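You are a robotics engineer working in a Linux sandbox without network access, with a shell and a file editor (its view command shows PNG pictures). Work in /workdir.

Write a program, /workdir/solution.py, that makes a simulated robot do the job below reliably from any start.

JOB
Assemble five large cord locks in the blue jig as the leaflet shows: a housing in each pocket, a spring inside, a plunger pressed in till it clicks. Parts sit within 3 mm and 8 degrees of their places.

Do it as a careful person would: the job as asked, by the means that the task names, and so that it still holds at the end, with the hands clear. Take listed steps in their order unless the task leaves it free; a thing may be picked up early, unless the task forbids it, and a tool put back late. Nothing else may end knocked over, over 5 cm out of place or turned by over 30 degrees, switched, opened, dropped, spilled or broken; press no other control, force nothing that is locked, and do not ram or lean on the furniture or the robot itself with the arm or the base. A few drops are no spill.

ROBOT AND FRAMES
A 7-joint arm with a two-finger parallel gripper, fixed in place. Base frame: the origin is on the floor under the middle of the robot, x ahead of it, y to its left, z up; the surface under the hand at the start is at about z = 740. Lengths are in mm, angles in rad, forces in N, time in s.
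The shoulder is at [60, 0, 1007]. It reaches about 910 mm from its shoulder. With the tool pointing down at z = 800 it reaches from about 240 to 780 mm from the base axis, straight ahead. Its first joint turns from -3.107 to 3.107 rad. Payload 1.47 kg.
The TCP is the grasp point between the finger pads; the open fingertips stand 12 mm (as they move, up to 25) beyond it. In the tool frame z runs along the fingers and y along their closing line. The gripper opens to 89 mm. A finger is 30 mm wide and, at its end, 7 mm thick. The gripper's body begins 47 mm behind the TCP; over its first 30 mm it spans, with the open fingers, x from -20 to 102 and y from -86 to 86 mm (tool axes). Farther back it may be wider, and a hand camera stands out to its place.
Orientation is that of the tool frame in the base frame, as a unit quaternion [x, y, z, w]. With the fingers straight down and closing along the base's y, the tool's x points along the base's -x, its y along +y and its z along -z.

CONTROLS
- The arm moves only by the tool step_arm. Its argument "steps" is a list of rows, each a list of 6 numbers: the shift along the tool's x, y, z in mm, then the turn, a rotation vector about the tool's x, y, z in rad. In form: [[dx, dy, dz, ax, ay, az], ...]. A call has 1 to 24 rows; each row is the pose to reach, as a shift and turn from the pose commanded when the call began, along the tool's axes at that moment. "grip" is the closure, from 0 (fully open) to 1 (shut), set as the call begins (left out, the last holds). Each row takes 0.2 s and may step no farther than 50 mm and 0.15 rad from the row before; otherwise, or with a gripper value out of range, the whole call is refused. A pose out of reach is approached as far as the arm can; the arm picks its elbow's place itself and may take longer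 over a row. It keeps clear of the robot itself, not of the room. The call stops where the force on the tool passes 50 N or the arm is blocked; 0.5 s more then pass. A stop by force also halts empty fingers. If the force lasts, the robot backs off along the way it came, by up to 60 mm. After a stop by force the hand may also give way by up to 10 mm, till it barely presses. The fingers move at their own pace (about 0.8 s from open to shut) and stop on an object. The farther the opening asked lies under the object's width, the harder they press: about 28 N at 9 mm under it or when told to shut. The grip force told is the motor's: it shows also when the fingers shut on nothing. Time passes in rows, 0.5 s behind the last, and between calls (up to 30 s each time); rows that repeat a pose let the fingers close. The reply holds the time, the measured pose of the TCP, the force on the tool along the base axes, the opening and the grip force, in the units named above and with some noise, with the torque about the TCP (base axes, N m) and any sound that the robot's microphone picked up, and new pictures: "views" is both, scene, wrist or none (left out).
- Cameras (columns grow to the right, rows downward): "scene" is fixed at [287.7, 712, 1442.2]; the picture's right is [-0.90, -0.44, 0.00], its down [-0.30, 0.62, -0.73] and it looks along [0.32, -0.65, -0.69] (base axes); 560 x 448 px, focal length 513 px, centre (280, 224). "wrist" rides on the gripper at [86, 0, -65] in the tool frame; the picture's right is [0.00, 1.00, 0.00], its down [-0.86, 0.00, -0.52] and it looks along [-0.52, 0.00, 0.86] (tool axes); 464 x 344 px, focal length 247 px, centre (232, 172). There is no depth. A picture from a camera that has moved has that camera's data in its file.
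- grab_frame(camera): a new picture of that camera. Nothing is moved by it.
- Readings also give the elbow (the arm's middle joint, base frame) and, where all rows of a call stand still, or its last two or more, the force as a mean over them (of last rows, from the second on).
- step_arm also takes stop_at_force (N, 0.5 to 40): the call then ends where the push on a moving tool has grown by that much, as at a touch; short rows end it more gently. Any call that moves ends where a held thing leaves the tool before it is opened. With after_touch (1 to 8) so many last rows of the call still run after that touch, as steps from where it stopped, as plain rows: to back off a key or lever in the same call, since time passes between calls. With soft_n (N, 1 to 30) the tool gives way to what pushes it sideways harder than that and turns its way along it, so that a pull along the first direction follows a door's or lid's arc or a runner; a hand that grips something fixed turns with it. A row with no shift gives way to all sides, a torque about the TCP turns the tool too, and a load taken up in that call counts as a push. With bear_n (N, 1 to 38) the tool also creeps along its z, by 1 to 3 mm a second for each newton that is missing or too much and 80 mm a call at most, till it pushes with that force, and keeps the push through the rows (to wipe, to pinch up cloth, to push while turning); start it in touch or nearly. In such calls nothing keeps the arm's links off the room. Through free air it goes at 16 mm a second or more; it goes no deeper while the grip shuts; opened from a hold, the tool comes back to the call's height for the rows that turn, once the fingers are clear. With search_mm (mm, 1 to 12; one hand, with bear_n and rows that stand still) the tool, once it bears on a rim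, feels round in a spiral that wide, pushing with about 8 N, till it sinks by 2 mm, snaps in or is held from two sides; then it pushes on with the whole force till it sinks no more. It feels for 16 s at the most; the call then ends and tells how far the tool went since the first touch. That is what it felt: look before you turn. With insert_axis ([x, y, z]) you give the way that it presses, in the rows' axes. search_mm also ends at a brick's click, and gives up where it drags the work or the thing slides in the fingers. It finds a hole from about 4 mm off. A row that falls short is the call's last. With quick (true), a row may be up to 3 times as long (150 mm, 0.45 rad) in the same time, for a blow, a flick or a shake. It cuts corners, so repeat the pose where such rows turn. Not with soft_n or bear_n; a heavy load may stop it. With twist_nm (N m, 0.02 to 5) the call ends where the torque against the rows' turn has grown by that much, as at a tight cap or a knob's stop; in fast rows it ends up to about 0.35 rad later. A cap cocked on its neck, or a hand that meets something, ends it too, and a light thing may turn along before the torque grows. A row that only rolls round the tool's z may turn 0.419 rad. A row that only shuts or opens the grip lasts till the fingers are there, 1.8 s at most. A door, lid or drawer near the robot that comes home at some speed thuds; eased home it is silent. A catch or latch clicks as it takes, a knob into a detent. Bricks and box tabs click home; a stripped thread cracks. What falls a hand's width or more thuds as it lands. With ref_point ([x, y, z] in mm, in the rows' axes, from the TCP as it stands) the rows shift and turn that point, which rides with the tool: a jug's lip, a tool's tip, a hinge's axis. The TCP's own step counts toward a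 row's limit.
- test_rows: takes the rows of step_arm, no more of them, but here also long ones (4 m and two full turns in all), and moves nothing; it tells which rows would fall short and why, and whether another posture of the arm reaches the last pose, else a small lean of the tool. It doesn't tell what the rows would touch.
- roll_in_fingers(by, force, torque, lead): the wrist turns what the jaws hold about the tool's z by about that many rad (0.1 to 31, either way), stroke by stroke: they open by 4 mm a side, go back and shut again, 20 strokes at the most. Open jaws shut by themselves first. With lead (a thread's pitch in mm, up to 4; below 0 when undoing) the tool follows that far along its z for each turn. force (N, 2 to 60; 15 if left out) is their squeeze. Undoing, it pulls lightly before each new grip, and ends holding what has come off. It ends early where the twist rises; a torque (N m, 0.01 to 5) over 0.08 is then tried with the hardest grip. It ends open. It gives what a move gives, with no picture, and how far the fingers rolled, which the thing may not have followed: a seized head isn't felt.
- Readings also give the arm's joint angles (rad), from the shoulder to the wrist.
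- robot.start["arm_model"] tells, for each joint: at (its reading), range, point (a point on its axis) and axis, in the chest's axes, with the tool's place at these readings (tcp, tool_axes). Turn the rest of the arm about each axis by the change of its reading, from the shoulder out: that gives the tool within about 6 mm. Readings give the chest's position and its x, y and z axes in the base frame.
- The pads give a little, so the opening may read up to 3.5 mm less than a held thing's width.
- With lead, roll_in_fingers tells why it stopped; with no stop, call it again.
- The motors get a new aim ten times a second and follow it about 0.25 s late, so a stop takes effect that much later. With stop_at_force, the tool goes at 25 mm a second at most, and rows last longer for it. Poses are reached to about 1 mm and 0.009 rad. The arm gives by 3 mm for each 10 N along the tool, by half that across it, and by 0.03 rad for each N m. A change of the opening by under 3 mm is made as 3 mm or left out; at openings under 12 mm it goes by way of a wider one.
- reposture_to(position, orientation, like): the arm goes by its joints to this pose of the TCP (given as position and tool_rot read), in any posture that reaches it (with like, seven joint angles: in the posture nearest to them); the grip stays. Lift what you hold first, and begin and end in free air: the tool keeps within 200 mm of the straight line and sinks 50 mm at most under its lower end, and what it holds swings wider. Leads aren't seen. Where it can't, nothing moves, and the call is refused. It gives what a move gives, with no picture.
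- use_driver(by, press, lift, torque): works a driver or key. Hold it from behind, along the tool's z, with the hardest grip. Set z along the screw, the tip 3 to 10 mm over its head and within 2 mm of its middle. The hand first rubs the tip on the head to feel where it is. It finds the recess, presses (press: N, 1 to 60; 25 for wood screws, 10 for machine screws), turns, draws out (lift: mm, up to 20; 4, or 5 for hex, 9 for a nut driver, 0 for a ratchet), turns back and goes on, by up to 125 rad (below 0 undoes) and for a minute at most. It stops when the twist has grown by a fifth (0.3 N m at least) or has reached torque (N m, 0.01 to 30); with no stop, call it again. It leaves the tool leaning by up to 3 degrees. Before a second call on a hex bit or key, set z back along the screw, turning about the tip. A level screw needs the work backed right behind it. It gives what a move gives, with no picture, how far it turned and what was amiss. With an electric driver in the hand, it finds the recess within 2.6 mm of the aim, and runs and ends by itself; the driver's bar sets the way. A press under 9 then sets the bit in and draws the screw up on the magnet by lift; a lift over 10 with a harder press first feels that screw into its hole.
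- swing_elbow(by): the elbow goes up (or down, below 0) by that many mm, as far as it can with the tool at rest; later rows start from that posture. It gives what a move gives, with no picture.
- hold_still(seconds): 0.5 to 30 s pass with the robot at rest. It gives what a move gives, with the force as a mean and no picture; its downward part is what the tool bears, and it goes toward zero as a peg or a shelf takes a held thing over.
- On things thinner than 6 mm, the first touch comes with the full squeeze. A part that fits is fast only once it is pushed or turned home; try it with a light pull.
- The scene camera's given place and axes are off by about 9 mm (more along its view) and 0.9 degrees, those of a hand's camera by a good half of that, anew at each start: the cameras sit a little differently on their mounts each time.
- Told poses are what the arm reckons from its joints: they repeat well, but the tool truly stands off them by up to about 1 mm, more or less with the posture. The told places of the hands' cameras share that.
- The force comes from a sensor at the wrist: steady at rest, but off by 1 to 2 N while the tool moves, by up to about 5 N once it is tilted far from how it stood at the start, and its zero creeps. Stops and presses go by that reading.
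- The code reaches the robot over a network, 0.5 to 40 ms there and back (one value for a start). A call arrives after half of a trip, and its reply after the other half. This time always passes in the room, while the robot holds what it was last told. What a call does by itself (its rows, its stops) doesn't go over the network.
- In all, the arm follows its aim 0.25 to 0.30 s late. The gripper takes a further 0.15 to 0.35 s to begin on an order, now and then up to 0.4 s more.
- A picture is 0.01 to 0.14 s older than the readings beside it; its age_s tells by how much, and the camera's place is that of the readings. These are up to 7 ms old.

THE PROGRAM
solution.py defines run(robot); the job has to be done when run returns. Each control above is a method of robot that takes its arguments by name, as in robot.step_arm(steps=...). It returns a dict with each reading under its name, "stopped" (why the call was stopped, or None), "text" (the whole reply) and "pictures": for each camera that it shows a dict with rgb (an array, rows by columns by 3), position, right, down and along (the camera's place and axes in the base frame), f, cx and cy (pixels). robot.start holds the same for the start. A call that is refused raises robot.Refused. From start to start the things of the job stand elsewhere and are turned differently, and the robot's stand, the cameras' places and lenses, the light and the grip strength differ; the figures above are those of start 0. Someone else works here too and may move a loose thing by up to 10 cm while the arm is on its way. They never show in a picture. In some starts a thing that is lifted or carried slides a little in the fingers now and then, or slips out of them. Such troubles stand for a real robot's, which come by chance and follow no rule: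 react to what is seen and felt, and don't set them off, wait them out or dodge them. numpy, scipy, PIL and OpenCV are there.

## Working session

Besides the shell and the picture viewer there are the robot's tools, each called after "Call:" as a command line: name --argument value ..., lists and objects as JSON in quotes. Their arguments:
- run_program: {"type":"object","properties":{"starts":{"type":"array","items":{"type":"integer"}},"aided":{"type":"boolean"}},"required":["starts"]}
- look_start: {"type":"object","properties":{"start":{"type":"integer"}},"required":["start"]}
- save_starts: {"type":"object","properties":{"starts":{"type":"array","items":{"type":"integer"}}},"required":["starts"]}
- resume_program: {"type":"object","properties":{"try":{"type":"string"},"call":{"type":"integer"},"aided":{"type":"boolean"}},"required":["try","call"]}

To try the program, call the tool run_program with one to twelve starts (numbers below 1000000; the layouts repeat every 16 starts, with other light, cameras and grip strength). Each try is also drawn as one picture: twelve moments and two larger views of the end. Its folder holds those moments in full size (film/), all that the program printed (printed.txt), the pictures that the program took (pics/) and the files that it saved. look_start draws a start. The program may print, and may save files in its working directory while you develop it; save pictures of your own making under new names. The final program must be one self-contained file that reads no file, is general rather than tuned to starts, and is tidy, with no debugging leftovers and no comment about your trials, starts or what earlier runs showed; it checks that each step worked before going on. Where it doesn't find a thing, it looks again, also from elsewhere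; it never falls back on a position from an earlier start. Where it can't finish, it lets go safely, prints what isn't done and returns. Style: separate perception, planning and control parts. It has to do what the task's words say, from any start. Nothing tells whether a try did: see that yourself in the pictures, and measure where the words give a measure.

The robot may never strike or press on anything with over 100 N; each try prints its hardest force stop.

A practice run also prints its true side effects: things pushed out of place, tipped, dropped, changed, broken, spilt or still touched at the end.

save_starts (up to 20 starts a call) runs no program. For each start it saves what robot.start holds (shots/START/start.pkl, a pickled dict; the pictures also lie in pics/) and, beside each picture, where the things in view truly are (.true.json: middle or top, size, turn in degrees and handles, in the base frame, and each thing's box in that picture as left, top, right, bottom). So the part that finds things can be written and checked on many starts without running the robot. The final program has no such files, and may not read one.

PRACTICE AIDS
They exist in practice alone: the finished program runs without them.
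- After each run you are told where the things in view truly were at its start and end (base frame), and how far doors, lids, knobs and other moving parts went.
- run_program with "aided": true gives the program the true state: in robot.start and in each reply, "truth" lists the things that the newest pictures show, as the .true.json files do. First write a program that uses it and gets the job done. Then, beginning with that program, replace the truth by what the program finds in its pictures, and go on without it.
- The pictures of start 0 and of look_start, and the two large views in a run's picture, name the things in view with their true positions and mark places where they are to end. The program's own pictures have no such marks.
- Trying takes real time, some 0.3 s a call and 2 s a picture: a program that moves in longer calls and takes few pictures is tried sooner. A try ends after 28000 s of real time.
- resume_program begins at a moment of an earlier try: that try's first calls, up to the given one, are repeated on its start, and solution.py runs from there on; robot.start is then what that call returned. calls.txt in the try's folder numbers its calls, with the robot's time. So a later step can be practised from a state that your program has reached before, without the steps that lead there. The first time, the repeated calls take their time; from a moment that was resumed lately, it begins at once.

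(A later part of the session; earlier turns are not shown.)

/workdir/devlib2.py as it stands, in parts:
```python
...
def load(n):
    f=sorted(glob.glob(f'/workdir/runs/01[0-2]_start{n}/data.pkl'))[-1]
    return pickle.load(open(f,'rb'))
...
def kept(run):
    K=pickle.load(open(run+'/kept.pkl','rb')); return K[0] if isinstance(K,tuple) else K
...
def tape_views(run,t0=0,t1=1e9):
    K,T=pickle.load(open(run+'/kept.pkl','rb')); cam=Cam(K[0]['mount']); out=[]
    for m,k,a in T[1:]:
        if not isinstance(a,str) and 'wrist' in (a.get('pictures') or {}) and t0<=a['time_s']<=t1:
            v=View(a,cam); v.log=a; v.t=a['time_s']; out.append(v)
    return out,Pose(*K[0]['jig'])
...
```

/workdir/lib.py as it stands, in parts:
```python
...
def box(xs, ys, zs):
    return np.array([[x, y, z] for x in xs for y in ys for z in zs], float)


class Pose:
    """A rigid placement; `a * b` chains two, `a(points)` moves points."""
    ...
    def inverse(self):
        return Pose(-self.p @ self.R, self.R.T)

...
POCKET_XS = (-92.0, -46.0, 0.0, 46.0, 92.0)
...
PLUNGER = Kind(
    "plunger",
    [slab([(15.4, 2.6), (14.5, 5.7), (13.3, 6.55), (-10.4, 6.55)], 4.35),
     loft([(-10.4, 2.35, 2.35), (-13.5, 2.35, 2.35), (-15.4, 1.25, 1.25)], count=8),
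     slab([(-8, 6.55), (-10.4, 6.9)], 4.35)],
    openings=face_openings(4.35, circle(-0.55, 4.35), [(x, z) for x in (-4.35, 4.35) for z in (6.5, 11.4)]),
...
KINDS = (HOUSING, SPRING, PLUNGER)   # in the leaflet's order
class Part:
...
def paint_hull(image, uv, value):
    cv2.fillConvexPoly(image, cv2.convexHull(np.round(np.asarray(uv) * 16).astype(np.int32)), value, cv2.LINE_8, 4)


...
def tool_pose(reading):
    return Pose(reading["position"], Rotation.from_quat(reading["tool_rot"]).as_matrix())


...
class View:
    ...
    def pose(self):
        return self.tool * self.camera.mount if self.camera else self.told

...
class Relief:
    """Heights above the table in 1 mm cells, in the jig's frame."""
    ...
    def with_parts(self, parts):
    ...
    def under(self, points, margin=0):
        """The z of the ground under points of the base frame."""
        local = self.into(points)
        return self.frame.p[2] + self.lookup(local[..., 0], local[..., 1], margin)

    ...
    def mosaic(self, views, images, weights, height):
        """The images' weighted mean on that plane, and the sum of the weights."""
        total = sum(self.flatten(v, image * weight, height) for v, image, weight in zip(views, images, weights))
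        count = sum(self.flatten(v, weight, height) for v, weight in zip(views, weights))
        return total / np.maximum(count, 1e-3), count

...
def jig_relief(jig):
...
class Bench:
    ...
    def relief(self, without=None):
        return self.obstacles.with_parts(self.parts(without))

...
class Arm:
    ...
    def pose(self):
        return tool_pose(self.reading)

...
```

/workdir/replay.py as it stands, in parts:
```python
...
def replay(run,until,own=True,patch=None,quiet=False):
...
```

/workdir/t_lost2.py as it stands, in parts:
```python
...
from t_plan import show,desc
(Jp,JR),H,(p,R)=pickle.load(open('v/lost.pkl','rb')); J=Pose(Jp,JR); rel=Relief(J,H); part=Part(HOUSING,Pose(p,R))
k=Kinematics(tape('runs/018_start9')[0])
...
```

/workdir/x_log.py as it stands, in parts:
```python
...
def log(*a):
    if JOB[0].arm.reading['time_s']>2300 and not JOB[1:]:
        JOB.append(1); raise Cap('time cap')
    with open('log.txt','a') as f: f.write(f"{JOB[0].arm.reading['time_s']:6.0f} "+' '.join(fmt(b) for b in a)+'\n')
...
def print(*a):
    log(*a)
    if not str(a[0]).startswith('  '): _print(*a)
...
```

View /workdir/v/a.png

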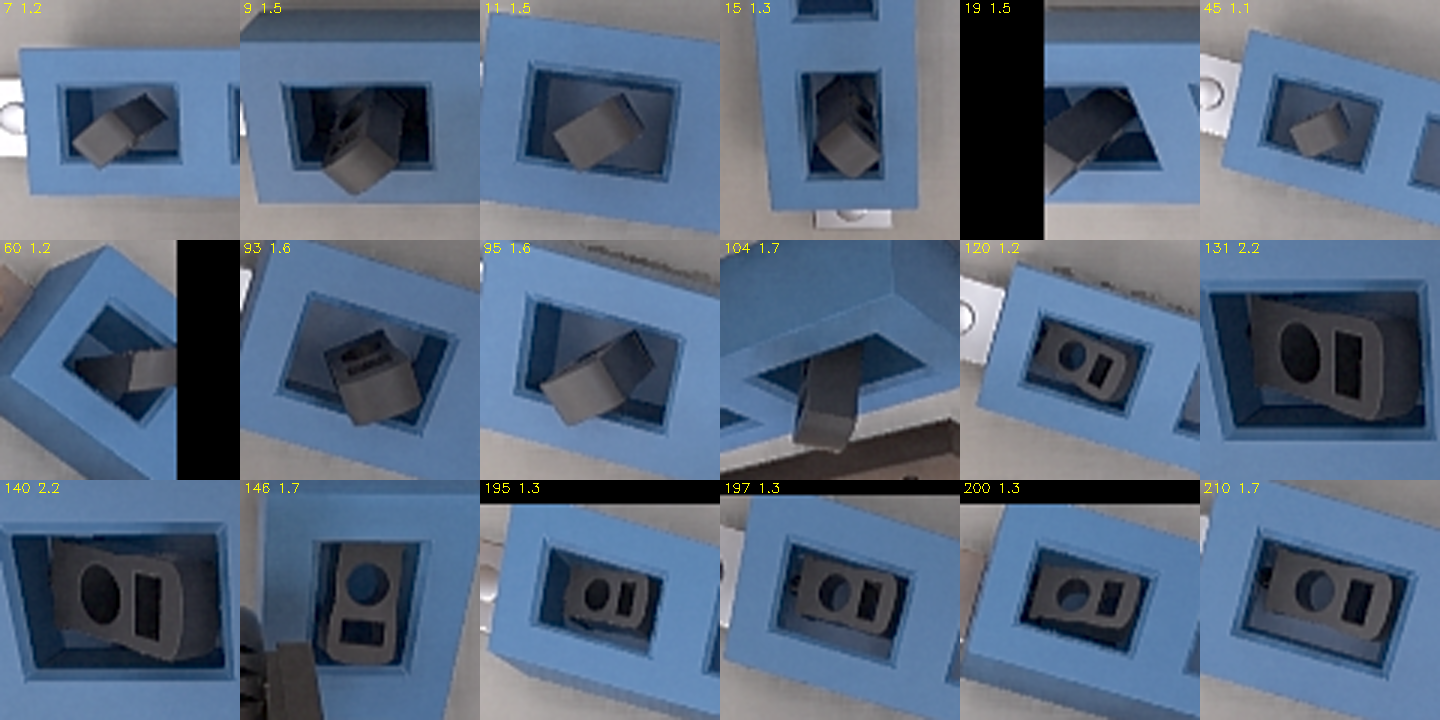

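```bash
cd /workdir && F="   push\|   truth\|confirm\|  seat\|grip \|lower (\|press touch\|SEAT sq.* t-\?0 y.* t-\?0 "; grep -v "$F" runs/020_start99/log.txt | cut -c1-230 | sed -n 3,200p
```

```text
   190 CHAOS from [-1.0,4.0,70.0] (([0.0,6.0,31.0] 74) ([-47.0,1.0,24.0] 0))
   190 Pocket 3, housing: test drop; looking again.
   199 near ((housing [644.15,77.78,769.23] 0.79) (spring [568.06,55.19,748.81] 0.71))
   205 housing 2 [644.3,78.23,769.19] 0.78 STAGE sq28.2 gap5.0 t-39 y-67 -> t38 y93 tip[-0.0,-9.0,-6.0] drop0.0 cost1.87
   224 Pocket 3, housing: the fingers closed to 30.0 mm; looking again.
   233 near ((plunger [705.36,-29.89,744.11] 0.98) (housing [644.4,78.21,769.91] 0.81) (spring [568.2,55.3,748.79] 0.62))
   239 housing 2 [672.65,252.3,757.49] 0.71 STAGE sq17.9 gap5.0 t-0 y-57 -> t-0 y0 tip[0.0,-0.0,-11.0] drop0.0 cost2.92
   285 housing 2 [508.8,9.8,757.82] 0.89 NONE
   316 housing 2 [390.86,9.15,757.98] 0.89 STAGE sq17.9 gap5.0 t-10 y-24 -> t-10 y0 tip[-14.0,-0.0,6.0] drop0.0 cost3.22
   354 housing 2 [438.68,239.36,757.83] 0.82 NONE
   386 housing 2 [508.88,10.05,757.85] 0.87 NONE
   418 housing 2 [644.56,78.87,769.88] 0.76 SEAT sq28.2 gap5.0 t54 y114 -> t-20 y-8 tip[0.0,-9.0,1.0] drop2.5 cost1.52
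   495 Pocket 3, housing: it doesn't go in; looking again.
   505 near ((plunger [705.18,-29.48,744.17] 0.95) (spring [567.89,55.33,748.81] 0.66))
   535 stop None [-4.18,-0.51,-15.93,-0.0,0.01,0.01]
   538 stop None [-5.38,-0.91,-15.83,-0.0,0.02,-0.0]
   540 stop stopped in row 2: the force on the tool passed its limit at 50 N (the readings are from after the stop); the commanded pose is now the measured one [-1.31,-1.49,-7.87,-0.0,0.02,0.0]
   590 again [-0.15,0.25,0.17,2.31,-0.07,0.59,0.06] [2.7,1.14,-0.8]
   591 again [-0.15,0.25,0.17,2.31,-0.06,0.59,0.05] [2.9,1.74,-1.1]
   598 Pocket 3, housing: it doesn't go in; looking again.
   607 near ((housing [510.13,10.92,757.8] 1.05) (spring [487.64,-81.06,748.81] 0.64) (spring [566.82,55.48,748.8] 0.62))
   630 stop stopped in row 1: the held thing left the tool; the commanded pose is now the measured one [0.07,-0.3,0.24,0.0,0.0,0.0]
   630 Pocket 3, housing: it slipped out of the fingers; looking again.
   638 near ((housing [438.73,238.98,757.79] 1.04) (plunger [494.01,144.47,744.16] 1.01) (spring [515.38,204.02,748.8] 0.65))
   647 housing 2 [510.35,10.69,757.82] 0.88 SEAT sq17.9 gap5.0 t-20 y-0 -> t-20 y81 tip[0.0,-0.0,4.0] drop0.0 cost0.27
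   765 stock ((p [494.0,144.0,744.0] 1.03) (p [572.0,-151.0,744.0] 1.02) (p [694.0,-84.0,744.0] 1.00) (p [705.0,-30.0,744.0] 0.97) (p [735.0,-156.0,744.0] 0.90) (h [691.0,97.0,748.0] 0.80) (s [774.0,210.0,749.0] 0.74) (s [516.0,20
   795 housing 4 [691.59,97.07,748.62] 0.59 STAGE sq28.2 gap1.3 t-30 y-97 -> t60 y93 tip[-0.0,-1.0,-4.0] drop0.0 cost3.23
   927 CHAOS from [-40.0,24.0,76.0] (([-93.0,1.0,18.0] 0) ([-41.0,60.0,9.0] 0))
   927 Pocket 2, spring: test drop; looking again.
   936 near ((spring [697.13,119.45,748.79] 0.55))
   979 spring 2 [774.58,211.34,748.8] 0.51 SEAT sq8.8 gap5.0 t10 y-1 -> t10 y-8 tip[0.0,6.0,1.0] drop24.5 cost0.26
  1032 CHAOS from [56.0,15.0,80.0] ()
  1032 Pocket 4, spring: test drop; looking again.
  1042 near ((plunger [693.9,-83.01,744.21] 0.98) (plunger [705.12,-29.54,744.16] 0.91) (spring [749.68,-3.65,744.18] 0.77))
  1078 spring 4 [751.37,-3.14,744.17] 0.76 STAGE SKEW18.0 gap2.0 t0 y-84 -> t-0 y-0 tip[-2.0,-1.0,-0.0] drop0.0 cost4.34
  1114 spring 4 [509.06,59.99,744.21] 0.60 STAGE sq8.8 gap5.0 t60 y-90 -> t-20 y-0 tip[-0.0,10.0,-2.0] drop0.0 cost2.59
  1184 plunger 0 [705.59,-29.62,744.16] 0.74 SEAT sq13.7 gap5.0 t-30 y142 -> t60 y-17 tip[-0.0,6.0,1.0] drop4.2 cost1.51
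  1249 plunger 1 [494.36,144.77,744.24] 0.94 SEAT sq13.7 gap5.0 t-40 y121 -> t50 y-13 tip[-0.0,7.0,1.0] drop3.2 cost1.35
  1278 CHAOS from [-33.0,-16.0,77.0] (([-63.0,-59.0,5.0] 90) ([-93.0,1.0,38.0] 0))
  1278 Pocket 2, plunger: test drop; looking again.
  1286 near ((plunger [579.17,141.28,744.12] 0.91))
  1291 plunger 1 [579.23,141.94,744.13] 0.94 STAGE sq13.7 gap5.0 t-0 y-15 -> t-0 y90 tip[-0.0,-2.0,2.0] drop0.0 cost1.59
  1331 plunger 1 [499.12,99.5,744.16] 0.87 SEAT sq13.7 gap5.0 t-40 y-87 -> t50 y-13 tip[0.0,7.0,1.0] drop3.2 cost1.08
  1391 plunger 2 [694.63,-83.62,744.22] 0.89 STAGE sq13.7 gap5.0 t-0 y59 -> t-0 y-90 tip[-0.0,-2.0,1.0] drop0.0 cost2.60
  1424 plunger 2 [498.51,99.52,744.17] 0.94 SEAT sq13.7 gap5.0 t55 y93 -> t-35 y172 tip[0.0,9.0,1.0] drop0.5 cost2.07
  1489 plunger 3 [572.27,-150.86,744.01] 0.78 SEAT sq13.7 gap5.0 t45 y-38 -> t-45 y177 tip[-0.0,8.0,1.0] drop1.9 cost2.36
  1524 CHAOS from [14.0,-29.0,92.0] (([-47.0,1.0,38.0] 0) ([-1.0,2.0,38.0] 0) ([5.0,-29.0,7.0] 90))
  1524 Pocket 4, plunger: test drop; looking again.
  1534 near ((plunger [608.93,73.68,746.66] 0.79))
  1539 plunger 3 [609.42,74.11,746.66] 0.72 STAGE SKEW30.7 gap5.0 t0 y-2 -> t-0 y-24 tip[3.0,11.0,-4.0] drop0.0 cost3.35
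  1565 stop stopped in row 3: the held thing left the tool; the commanded pose is now the measured one [0.29,0.7,0.4,-0.0,0.0,0.0]
  1565 Pocket 4, plunger: it slipped out of the fingers; looking again.
  1573 near ((plunger [436.45,26.61,746.65] 0.98))
  1579 plunger 3 [436.7,26.66,746.66] 0.83 SEAT sq8.7 gap5.0 t-40 y1 -> t50 y89 tip[-4.0,-0.0,8.0] drop3.3 cost1.03
  1635 plunger 4 [735.49,-155.94,744.02] 0.80 STAGE sq13.7 gap5.0 t0 y-10 -> t-0 y-91 tip[0.0,-3.0,-9.0] drop0.0 cost2.81
  1643 Pocket 5, plunger: it is gone from its place; looking again.
  1654 near ((plunger [828.0,-189.47,744.03] 0.95))
  1657 plunger 4 [829.44,-189.67,744.04] 0.99 NONE
  1657 drag plunger [829.44,-189.67,744.04] None
  1706 stock ()
  1746 stock ((p [828.0,-189.0,744.0] 0.92))
  1756 plunger 4 [829.44,-189.12,744.19] 1.00 NONE
  1756 drag plunger [829.44,-189.12,744.19] None
  1790 stock ((p [828.0,-188.0,744.0] 0.81))
  1799 plunger 4 [829.2,-189.53,744.04] 0.96 NONE
  1799 drag plunger [829.2,-189.53,744.04] None
  1802 plunger 4 [829.32,-189.54,744.04] 0.99 NONE
  1802 drag plunger [829.32,-189.54,744.04] None
  1805 plunger 4 [829.31,-189.53,744.04] 0.99 NONE
  1805 drag plunger [829.31,-189.53,744.04] None
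  1808 plunger 4 [829.32,-189.55,744.04] 0.98 NONE
  1808 drag plunger [829.32,-189.55,744.04] None
  1811 plunger 4 [829.29,-189.55,744.04] 0.98 NONE
  1811 drag plunger [829.29,-189.55,744.04] None
  1814 plunger 4 [829.3,-189.54,744.03] 0.98 NONE
  1814 drag plunger [829.3,-189.54,744.03] None
  1817 plunger 4 [829.32,-189.55,744.03] 0.99 NONE
  1817 drag plunger [829.32,-189.55,744.03] None
  1820 plunger 4 [829.3,-189.53,744.03] 0.99 NONE
  1820 drag plunger [829.3,-189.53,744.03] None
  1822 plunger 4 [829.32,-189.55,744.04] 1.00 NONE
  1822 drag plunger [829.32,-189.55,744.04] None
  1826 plunger 4 [829.31,-189.54,744.03] 0.99 NONE
  1826 drag plunger [829.31,-189.54,744.03] None
  1829 plunger 4 [829.31,-189.56,744.03] 0.99 NONE
  1829 drag plunger [829.31,-189.56,744.03] None
  1832 plunger 4 [829.32,-189.55,744.03] 0.98 NONE
  1832 drag plunger [829.32,-189.55,744.03] None
  1835 Not done: pocket 5 has no plunger.
  1835 4 of 5 cord locks are assembled.
```

```bash
cd /workdir && cat > t_lost.py <<'E'
from replay import *
run,t,kind=sys.argv[1],float(sys.argv[2]),sys.argv[3]
job,G=replay('runs/'+run,t,quiet=True)
import pickle
from devlib2 import *
b=job.bench; J=Pose(b.jig.p,b.jig.R)
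part=[p for p in b.loose if p.kind.name==kind][0]
rel=Relief(J,b.relief(without=part).heights)
pickle.dump(((J.p,J.R),rel.heights,(part.pose.p,part.pose.R)),open('v/lost.pkl','wb'))
im=cv2.applyColorMap(np.clip(rel.heights*4,0,255).astype(np.uint8),cv2.COLORMAP_JET)
paint=np.zeros(rel.SHAPE,np.float32); paint_hull(paint,rel.into(part.vertices)[:,:2]-rel.CORNER,1); im[paint>0]=255
V,_=tape_views('runs/'+run,t-20,t+110); 
g=Relief(J)
cols=[g.mosaic(V,[v.rgb[...,c].astype(np.float32) for v in V],[v.unmasked for v in V],0)[0] for c in (2,1,0)]
mos=np.clip(np.dstack(cols),0,255).astype(np.uint8)
cv2.imwrite('v/a.png',np.vstack([im[::-1][:450],mos[::-1][:450]]))
print(rel.into(part.pose.p))
E
python3 t_lost.py 020_start99 1658 plunger | tail -1; grep -h -A1 "gone from" runs/016_*/log.txt runs/018_start{7,10,11,13,14}/log.txt runs/020_start{100,101,104,106,2,9}/log.txt | grep -v "^--" | cut -c1-200 | head -40
```

```text
Pocket 5, plunger: it is gone from its place; looking again.
   127 Pocket 2, housing: it is gone from its place; looking again.
   135 near ((housing [532.42,-426.81,758.28] 0.55) (spring [636.42,-438.76,749.3] 0.48))
   518 Pocket 5, spring: it is gone from its place; looking again.
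   529 near ((plunger [644.9,129.93,745.03] 0.92))
   635 Pocket 5, spring: it is gone from its place; looking again.
   642 near ((plunger [792.11,-24.62,745.05] 0.92) (spring [894.53,177.82,745.14] 0.20))
   656 Pocket 5, spring: it is gone from its place; looking again.
   665 near ((spring [891.13,169.46,749.74] 0.22))
   677 Pocket 5, spring: it is gone from its place; looking again.
   689 near ((spring [890.93,168.07,749.74] 0.19))
   702 Pocket 5, spring: it is gone from its place; looking again.
   711 near ((spring [891.02,169.22,749.73] 0.20))
   725 Pocket 5, spring: it is gone from its place; looking again.
   734 near ((spring [890.55,167.66,749.74] 0.19))
   747 Pocket 5, spring: it is gone from its place; looking again.
   756 near ((spring [891.39,169.59,749.73] 0.22))
   746 Pocket 3, plunger: it is gone from its place; looking again.
   754 near ((plunger [566.2,153.15,747.47] 0.85))
   594 Pocket 2, plunger: it is gone from its place; looking again.
   606 near ((plunger [573.79,287.52,745.02] 0.98) (plunger [719.03,331.75,744.96] 0.95))
  1437 Pocket 2, plunger: it is gone from its place; looking again.
  1446 near ((plunger [436.61,185.34,747.4] 0.89))
   891 Pocket 1, plunger: it is gone from its place; looking again.
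   901 near ((plunger [411.46,145.09,744.87] 0.87))
   698 Pocket 5, spring: it is gone from its place; looking again.
   709 near ()
   125 Pocket 2, housing: it is gone from its place; looking again.
   133 near ((housing [532.87,-426.97,758.33] 0.56) (spring [636.26,-438.98,749.32] 0.54))
   622 Pocket 2, plunger: it is gone from its place; looking again.
   630 near ((plunger [572.95,426.18,744.31] 0.88))
   211 Pocket 3, housing: it is gone from its place; looking again.
   218 near ((plunger [679.44,107.64,745.15] 0.79) (spring [583.06,100.76,749.85] 0.75) (housing [639.67,131.52,760.99] 0.48))
   823 Pocket 2, plunger: it is gone from its place; looking again.
   833 near ((plunger [462.11,290.86,745.24] 1.02))
   128 Pocket 2, housing: it is gone from its place; looking again.
   135 near ((spring [634.78,-439.0,749.23] 0.67) (housing [532.66,-428.32,758.22] 0.67))
   791 Pocket 5, spring: it is gone from its place; looking again.
   798 near ((plunger [751.2,372.12,745.02] 1.03))
  1740 Pocket 5, housing: it is gone from its place; looking again.
  1750 near ((spring [432.29,-533.13,749.85] 0.74))Traceback (most recent call last):
  File "/workdir/t_lost.py", line 12, in <module>
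    V,_=tape_views('runs/'+run,t-20,t+110);
                   ~~~~~~~^~~~
TypeError: can only concatenate str (not "function") to str
```

View /workdir/v/a.png

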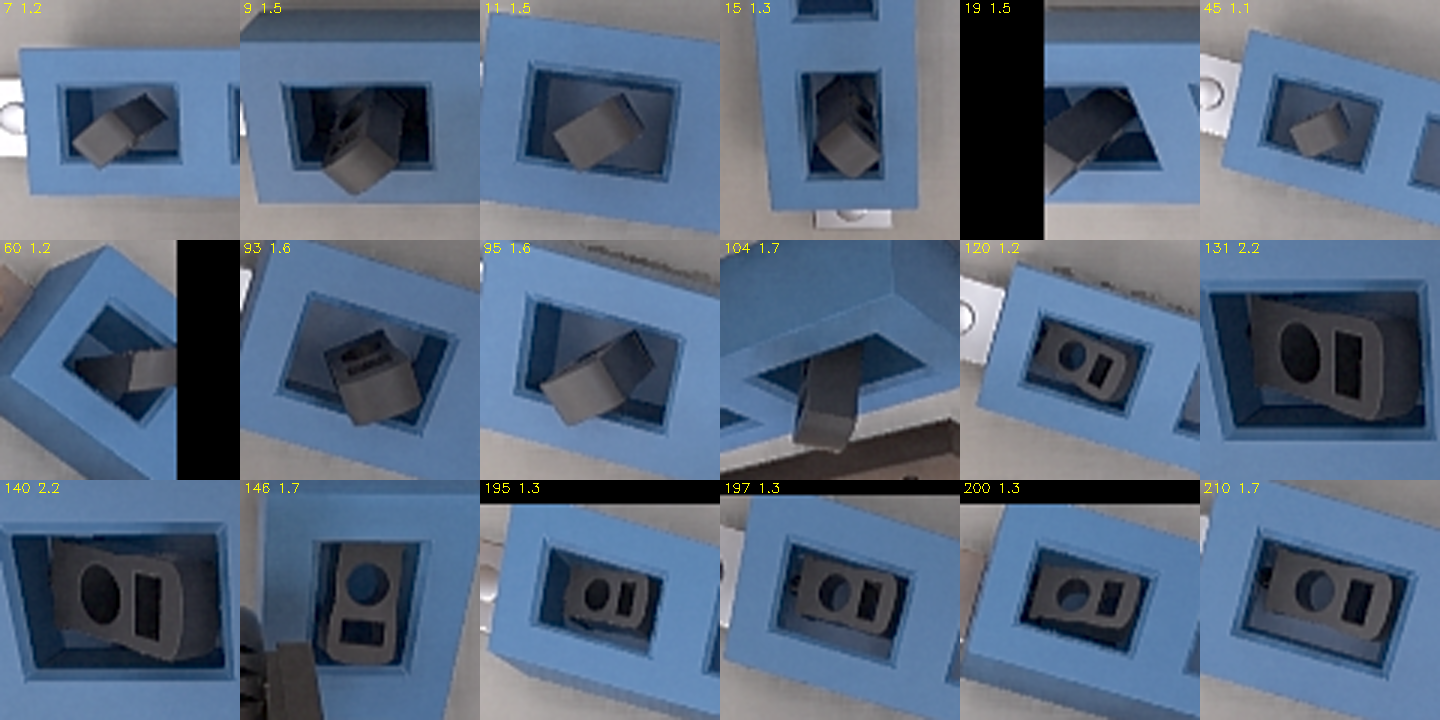

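```bash
cd /workdir && sed -i "s/^run,t,kind=/rn,t,kind=/; s#'runs/'+run#'runs/'+rn#g" t_lost.py && python3 t_lost.py 020_start99 1658 plunger | tail -1
```

```text
[269.04 190.59   4.23]
```

View /workdir/v/a.png

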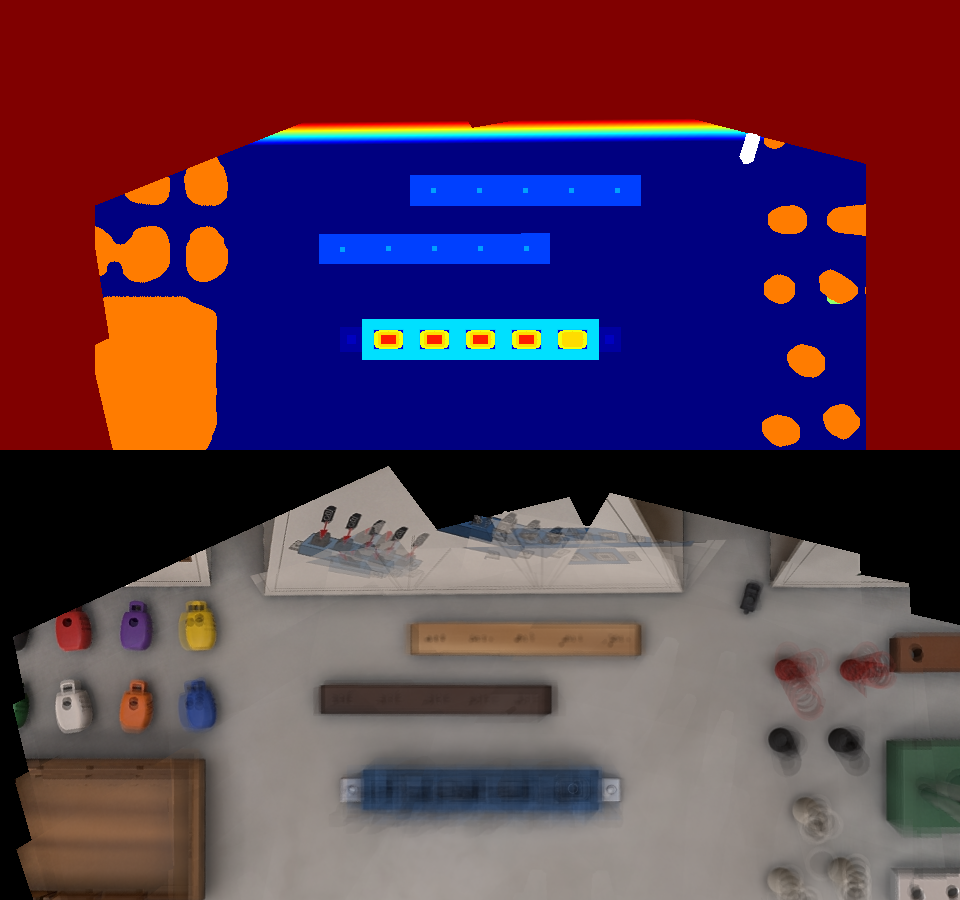

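```bash
cd /workdir && F="   push\|confirm\|  seat\|grip \|lower (\|press touch\|truth lift\|truth hand"; awk '$1>1180' runs/020_start0/log.txt | grep -v "$F" | cut -c1-200 | head -50; echo; awk '$1>170 && $1<520' runs/020_start101/log.txt | grep -v "   push\|lower (\|press touch" | cut -c1-200
```

```text
  1184 plunger 3 [470.02,179.49,745.03] 0.89 SEAT sq13.7 gap5.0 t55 y92 -> t-35 y166 tip[-0.0,9.0,1.0] drop0.5 cost1.99
  1198    truth hover [-0.02,0.51,-0.03] tool [0.25,0.18,0.41] tilt 90 yaw 23.00 exp 89.99
  1251 plunger 4 [596.18,67.94,744.98] 0.84 SEAT sq13.7 gap2.5 t55 y94 -> t-35 y171 tip[0.0,11.0,3.0] drop0.0 cost2.71
  1265    truth hover [-0.18,0.06,0.02] tool [0.07,-0.17,0.06] tilt 90 yaw 9.00 exp 89.99
  1271 pick touch 3.41
  1272 Pocket 5, plunger: the fingers met something on the way down; looking again.
  1282 near ((plunger [596.03,68.13,745.0] 0.91))
  1315 stock ((p [596.0,68.0,745.0] 1.01))
  1325 plunger 4 [596.17,67.88,744.97] 0.76 SEAT sq13.7 gap2.5 t55 y94 -> t-35 y171 tip[-0.0,11.0,3.0] drop0.0 cost2.71
  1340    truth hover [-0.17,0.12,0.03] tool [0.11,-0.15,0.1] tilt 90 yaw 9.00 exp 90.02
  1346 pick touch 3.88
  1347 Pocket 5, plunger: the fingers met something on the way down; looking again.
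  1358 near ((plunger [595.97,67.92,744.97] 0.92))
  1391 stock ((p [596.0,68.0,745.0] 0.98))
  1402 plunger 4 [596.02,68.15,744.96] 0.78 SEAT sq13.7 gap2.5 t55 y94 -> t-35 y171 tip[-0.0,-11.0,3.0] drop0.0 cost2.71
  1416    truth hover [-0.02,-0.15,0.04] tool [-0.05,-0.04,-0.14] tilt 90 yaw 9.00 exp 90.04
  1422 pick touch 3.87
  1422 Pocket 5, plunger: the fingers met something on the way down; looking again.
  1433 near ((plunger [596.08,68.14,744.96] 0.95))
  1467 stock ((p [596.0,68.0,745.0] 0.99))
  1476 plunger 4 [596.21,68.27,744.87] 0.80 SEAT sq13.7 gap2.5 t55 y94 -> t-35 y171 tip[0.0,11.0,3.0] drop0.0 cost2.71
  1487    truth hover [-0.21,-0.27,0.13] tool [-0.03,-0.25,-0.26] tilt 90 yaw 9.00 exp 90.00
  1492 pick touch 3.96
  1493 Pocket 5, plunger: the fingers met something on the way down; looking again.
  1503 near ((plunger [596.1,68.0,744.98] 0.93))
  1534 stock ((p [596.0,68.0,745.0] 1.02))
  1544 plunger 4 [596.04,68.05,744.74] 0.74 SEAT sq13.7 gap2.5 t55 y94 -> t-35 y171 tip[-0.0,-11.0,3.0] drop0.0 cost2.74
  1556    truth hover [-0.04,-0.05,0.26] tool [0.19,-0.04,-0.19] tilt 90 yaw 9.00 exp 90.01
  1561 pick touch 3.88
  1562 Pocket 5, plunger: the fingers met something on the way down; looking again.
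  1572 near ((plunger [595.86,67.99,744.94] 0.96))
  1575 plunger 4 [596.08,68.27,744.95] 0.76 STAGE sq13.7 gap5.0 t-0 y-86 -> t-0 y-87 tip[0.0,-1.0,21.0] drop0.0 cost2.85
  1586    truth hover [-0.08,-0.27,0.05] tool [0.25,0.12,-0.05] tilt 90 yaw 9.00 exp 89.99
  1611 plunger 4 [469.65,180.28,745.03] 0.91 SEAT sq13.7 gap5.0 t55 y93 -> t-35 y171 tip[-0.0,9.0,1.0] drop0.5 cost2.05
  1624    truth hover [0.35,-0.28,-0.03] tool [-0.26,0.21,-0.31] tilt 90 yaw 24.00 exp 89.98
  1674 5 of 5 cord locks are assembled.

   174 grip 18.00 miss [0.41,-0.08,-0.08,0.0,0.0,-0.0]
   176    truth lift [0.2,-0.37,-0.53] tool [-0.17,0.39,0.53] tilt 0 yaw 52.00 exp 0.00
   182 CHAOS from [18.0,-1.0,65.0] (([-1.0,0.0,28.0] 55) ([-46.0,0.0,23.0] 0))
   182 Pocket 3, housing: test drop; looking again.
   192 near ((housing [717.53,25.37,758.77] 0.99) (plunger [679.52,107.65,745.11] 0.73) (spring [582.74,100.58,749.83] 0.66) (housing [639.75,132.5,762.84] 0.58))
   197    seat 2 [0.0,0.0] rim 0.00 blue 0.00 ring 0.13 [1.8,-0.3] mouth 0.06 0.26 0.52
   199    confirm housing [0.1,0.47,0.01,0.88,0.38,-2.96] 0.81 (0.89 0.60 0.91 0.00)
   199 housing 2 [639.85,132.96,762.85] 0.81 STAGE SKEW38.5 gap2.5 t0 y12 -> t-18 y68 tip[-4.0,-8.0,4.0] drop0.0 cost3.25
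   211    truth hover [0.15,-1.96,6.15] tool [-0.67,1.85,-6.15] tilt 55 yaw 90.00 exp 96.82
   211    confirm housing [-1.15,-0.11,0.02,0.0,-0.0,0.13] 0.20 (0.41 0.42 0.74 0.17)
   211 Pocket 3, housing: it is gone from its place; looking again.
   218 near ((plunger [679.44,107.64,745.15] 0.79) (spring [583.06,100.76,749.85] 0.75) (housing [639.67,131.52,760.99] 0.48))
   224    confirm housing [-0.11,-0.07,0.0,-0.0,0.0,0.01] 0.86 (0.90 0.96 0.88 0.16)
   224 housing 2 [637.59,333.35,758.82] 0.86 SEAT sq17.9 gap5.0 t-0 y76 -> t0 y78 tip[-6.0,-0.0,-1.0] drop0.0 cost0.16
   229    truth hover [0.41,-0.35,-0.82] tool [-0.45,0.3,0.82] tilt 0 yaw 105.00 exp 0.19
   229    confirm housing [0.2,0.27,-0.01,0.0,0.0,0.0] 0.95 (0.94 0.96 0.94 0.17)
   229    confirm housing [-0.1,-0.11,-0.01,0.0,0.0,-0.01] 0.95 (0.94 0.98 0.94 0.17)
   236 grip 18.00 miss [0.03,0.33,-0.51,-0.0,-0.0,0.0]
   237    truth lift [0.27,-0.75,-0.4] tool [-0.79,0.07,0.4] tilt 0 yaw 105.00 exp 0.21
   242    truth hand [-0.1,-0.66,-1.07] tool [-0.66,-0.1,1.07] tilt 0 yaw 90.00 exp 0.28
   244 stop None [-6.01,-0.71,-12.27,-0.01,0.02,0.0]
   245 stop None [-4.89,-0.34,-11.66,-0.01,0.02,0.0]
   253 stop None [8.5,-3.18,8.52,0.0,-0.04,-0.01]
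   291 Pocket 3, housing: it doesn't go in; looking again.
   300 near ((housing [636.05,335.58,758.8] 1.00) (plunger [574.18,288.16,745.12] 0.98) (plunger [674.79,286.5,745.09] 0.96))
   308    seat 2 [-1.18,1.02] rim 0.00 blue 0.01 ring 0.01 [-2.4,1.5] mouth 0.35 0.42 0.47
   310    confirm housing [0.14,-0.06,-0.0,-0.0,0.0,0.01] 0.84 (0.90 0.95 0.84 0.11)
   310 housing 2 [717.67,25.32,758.77] 0.84 SEAT sq17.9 gap5.0 t-0 y24 -> t0 y78 tip[-6.0,-0.0,-1.0] drop0.0 cost0.12
   315    truth hover [0.33,-0.32,-0.77] tool [0.15,0.43,0.77] tilt 0 yaw 26.00 exp 0.11
   315    confirm housing [-0.01,-0.15,-0.01,0.0,-0.0,-0.01] 0.79 (0.92 0.96 0.80 0.20)
   315    confirm housing [0.05,0.05,-0.02,-0.0,-0.0,0.01] 0.86 (0.94 0.97 0.84 0.16)
   326 grip 18.00 miss [0.64,-0.22,0.21,0.0,-0.0,-0.0]
   328    truth lift [-0.32,-0.39,-1.04] tool [-0.46,0.21,1.04] tilt 0 yaw 26.00 exp 0.08
   333    truth hand [0.37,-1.14,-1.24] tool [-1.14,0.38,1.23] tilt 0 yaw 90.00 exp 0.00
   387 again [-0.01,0.82,0.07,1.36,-0.06,0.97,-0.38] [-2.8,-0.32,-2.11]
   390 again [-0.01,0.82,0.07,1.36,-0.06,0.97,-0.38] [-1.9,0.28,-2.31]
   398 Pocket 3, housing: it doesn't go in; looking again.
   407 near ((housing [715.66,24.95,758.83] 0.98) (plunger [679.36,107.3,745.13] 0.67))
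   414    seat 2 [0.0,0.0] rim 0.00 blue 0.01 ring 0.01 [0.9,1.5] mouth 0.31 0.39 0.46
   416    confirm housing [7.86,0.82,10.75,-0.85,-1.36,-0.61] 0.83 (0.90 0.69 0.95 0.13)
   416 housing 2 [647.53,132.34,771.73] 0.83 STAGE SKEW36.0 gap5.0 t-0 y-67 -> t-0 y-0 tip[-0.0,6.0,-0.0] drop0.0 cost3.23
   424    truth hover [-0.53,-1.34,-0.73] tool [0.79,1.21,0.73] tilt 74 yaw 125.00 exp 89.98
   424    confirm housing [-1.18,-1.4,-0.02,-0.0,-0.0,0.19] 0.53 (0.55 0.79 0.91 0.18)
   424    confirm housing [-0.1,0.35,-0.03,0.0,-0.0,-0.03] 0.51 (0.47 0.87 0.95 0.18)
   434 grip 39.30 miss [-0.03,-0.38,-0.69,0.0,0.0,0.0]
   435    truth lift [-0.17,-1.43,-0.78] tool [0.89,1.13,0.77] tilt 77 yaw 126.00 exp 89.77
   454 Pocket 3, housing: something is in the way; looking again.
   463 near ((housing [645.74,131.45,771.71] 0.87) (plunger [679.55,107.61,745.15] 0.69) (spring [582.81,100.55,749.84] 0.57))
   469    seat 2 [-0.66,0.56] rim 0.50 blue 0.01 ring 0.00 [0.6,-0.9] mouth 0.45 0.49 0.54
   471    confirm housing [0.35,0.03,0.0,-0.0,0.0,-0.0] 0.87 (0.94 0.95 0.83 0.10)
   471 housing 2 [716.01,24.98,758.83] 0.87 STAGE sq17.9 gap5.0 t20 y24 -> t20 y45 tip[4.0,-0.0,-9.0] drop0.0 cost3.14
   486    truth hover [-0.01,-0.98,-0.83] tool [-0.69,0.88,0.64] tilt 0 yaw 26.00 exp 0.05
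   486    confirm housing [-0.06,-0.08,-0.03,-0.0,0.0,-0.0] 0.85 (0.88 0.96 0.91 0.24)
   486    confirm housing [0.04,0.01,-0.02,-0.0,0.0,0.0] 0.91 (0.94 0.97 0.90 0.18)
   494 grip 18.00 miss [0.0,0.08,0.02,-0.0,-0.0,0.0]
   496    truth lift [0.14,-0.67,-0.37] tool [-0.29,0.67,0.3] tilt 0 yaw 26.00 exp 0.32
   510    confirm housing [-0.03,-0.03,-0.0,-0.0,-0.0,-0.01] 0.91 (0.94 0.93 0.91 0.14)
   510 housing 2 [509.92,30.37,758.84] 0.91 NONE
```

```bash
cd /workdir && cat > t_slips.py <<'E'
from devlib2 import *
import sys
for run in sys.argv[1:]:
    L=open(run+'/log.txt').read()
    if 'slipped' not in L: continue
    K,T=pickle.load(open(run+'/kept.pkl','rb')); J=Pose(*K[0]['jig']).inverse(); tg=0
    for i,(m,k,a) in enumerate(T[1:],1):
        if isinstance(a,str): continue
        if k.get('grip')==1 and a['opening']>4: tg=a['time_s']; pg=np.array(a['position']); w=a['opening']; held=True
        elif 'grip' in k: held=False
        elif tg and held and (a['opening']<4 or 'left the' in str(a['stopped'])):
            held=False; print(run[5:],f"t{a['time_s']:.0f} dt{a['time_s']-tg:.1f} w{w}",m,'from',J(pg).round(),'at',J(np.array(a['position'])).round())
E
python3 t_slips.py runs/016_* runs/018_* runs/020_*
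cat > t_touch.py <<'E'
from devlib2 import *
run='runs/020_start0'; K,T=pickle.load(open(run+'/kept.pkl','rb')); J=Pose(*K[0]['jig'])
rel=jig_relief(J).with_parts([Part(k,J*Pose([x,0,k.seat])) for x in POCKET_XS for k in KINDS if not (x>90 and k is PLUNGER)])
for m,k,a in T[1:]:
    if not isinstance(a,str) and (1268<a['time_s']<1272 or 1343<a['time_s']<1347) and a['stopped']:
        P=tool_pose(a); print(a['time_s'],a['opening'],J.inverse()(P.p),'force tool',np.array(a['force'])@P.R,'torque',np.array(a['torque'])@P.R, 'base',a['force'])
        print(J.R.T@P.R)
        # jig corners in tool frame
        pts=J(box((-117.8,117.8),(-19.85,19.85),(22,))); print(P.inverse()(pts).round())
        print(P.inverse()(J(box(POCKET_XS[2:],(-8,),(42,)))).round())
        for f in (finger_points,body_points):
            q=f(a['opening']); h=P(q)[:,2]-rel.under(P(q),0); print(f.__name__,h.min(),q[h.argmin()])
E
python3 t_touch.py
```

```text
016_start10 t585 dt4.5 w13.7 step_arm from [-88. -94.  26.] at [ -40. -124.   74.]
016_start10 t652 dt6.6 w13.7 reposture_to from [  19. -153.   29.] at [ -10. -109.  114.]
016_start10 t804 dt8.3 w13.7 step_arm from [135. -89.  29.] at [  2. -55.  90.]
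016_start11 t1292 dt8.6 w13.7 reposture_to from [ -69. -206.   28.] at [  -6. -114.  113.]
016_start15 t336 dt5.6 w8.8 step_arm from [-116. -156.   34.] at [-45. -30.  89.]
016_start3 t688 dt9.7 w13.7 reposture_to from [ -30. -144.   27.] at [ -9. -63. 112.]
016_start3 t725 dt3.4 w9.6 step_arm from [ 11. -44.  27.] at [ 11. -47.  75.]
016_start6 t1199 dt6.6 w13.6 step_arm from [-111. -119.   27.] at [-58. -29.  90.]
016_start9 t220 dt7.4 w18.1 step_arm from [ 49. -54.  41.] at [  9. -34.  89.]
016_start9 t470 dt4.9 w8.8 step_arm from [151.  96.  47.] at [116.  53.  89.]
018_start15 t551 dt1.3 w13.7 step_arm from [-36. -53.  29.] at [-36. -54.  55.]
018_start9 t346 dt3.5 w18.1 step_arm from [240. 149.  43.] at [240. 148. 139.]
020_start111 t228 dt10.0 w17.9 step_arm from [171.  14.  41.] at [ 46. -31.  85.]
020_start111 t712 dt11.7 w13.6 step_arm from [  54. -159.   28.] at [ -0. -54.  88.]
020_start9 t1126 dt3.5 w13.6 step_arm from [186. 158.  30.] at [186. 157. 119.]
020_start99 t630 dt1.6 w18.0 step_arm from [-160. -200.   41.] at [-160. -200.   74.]
020_start99 t1565 dt4.2 w30.8 step_arm from [  7. -41.  27.] at [ -22. -152.   75.]
1271.0 18.8 [135.74 -40.05  32.33] force tool [ 0.35 -0.43  0.33] torque [-0.11 -0.12  0.04] base [-0.5, 0.4, 0.1]
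[[-0.57 -0.15 -0.81]
 [-0.08  0.99 -0.13]
 [ 0.82 -0.   -0.58]]
[[134.  59. 208.]
 [131.  98. 203.]
 [  0.  23.  18.]
 [ -3.  62.  13.]]
[[ 82.  52. 100.]
 [ 56.  45.  63.]
 [ 30.  38.  26.]]
finger_points 5.573307211216161 [-15.7   16.44  24.04]
body_points 20.081662981382465 [-19.    29.4   -5.96]
1345.9 18.8 [135.64 -39.25  32.83] force tool [0.14 0.16 0.37] torque [-0.04 -0.06  0.04] base [0.1, 0.4, -0.1]
[[-0.57 -0.15 -0.81]
 [-0.09  0.99 -0.13]
 [ 0.82 -0.   -0.57]]
[[134.  58. 209.]
 [130.  97. 204.]
 [ -0.  22.  18.]
 [ -4.  61.  13.]]
[[ 82.  52. 100.]
 [ 56.  45.  63.]
 [ 30.  38.  26.]]
finger_points 6.107621820089548 [-15.7   16.44  24.04]
body_points 20.603033708866747 [-19.    29.4   -5.96]
```

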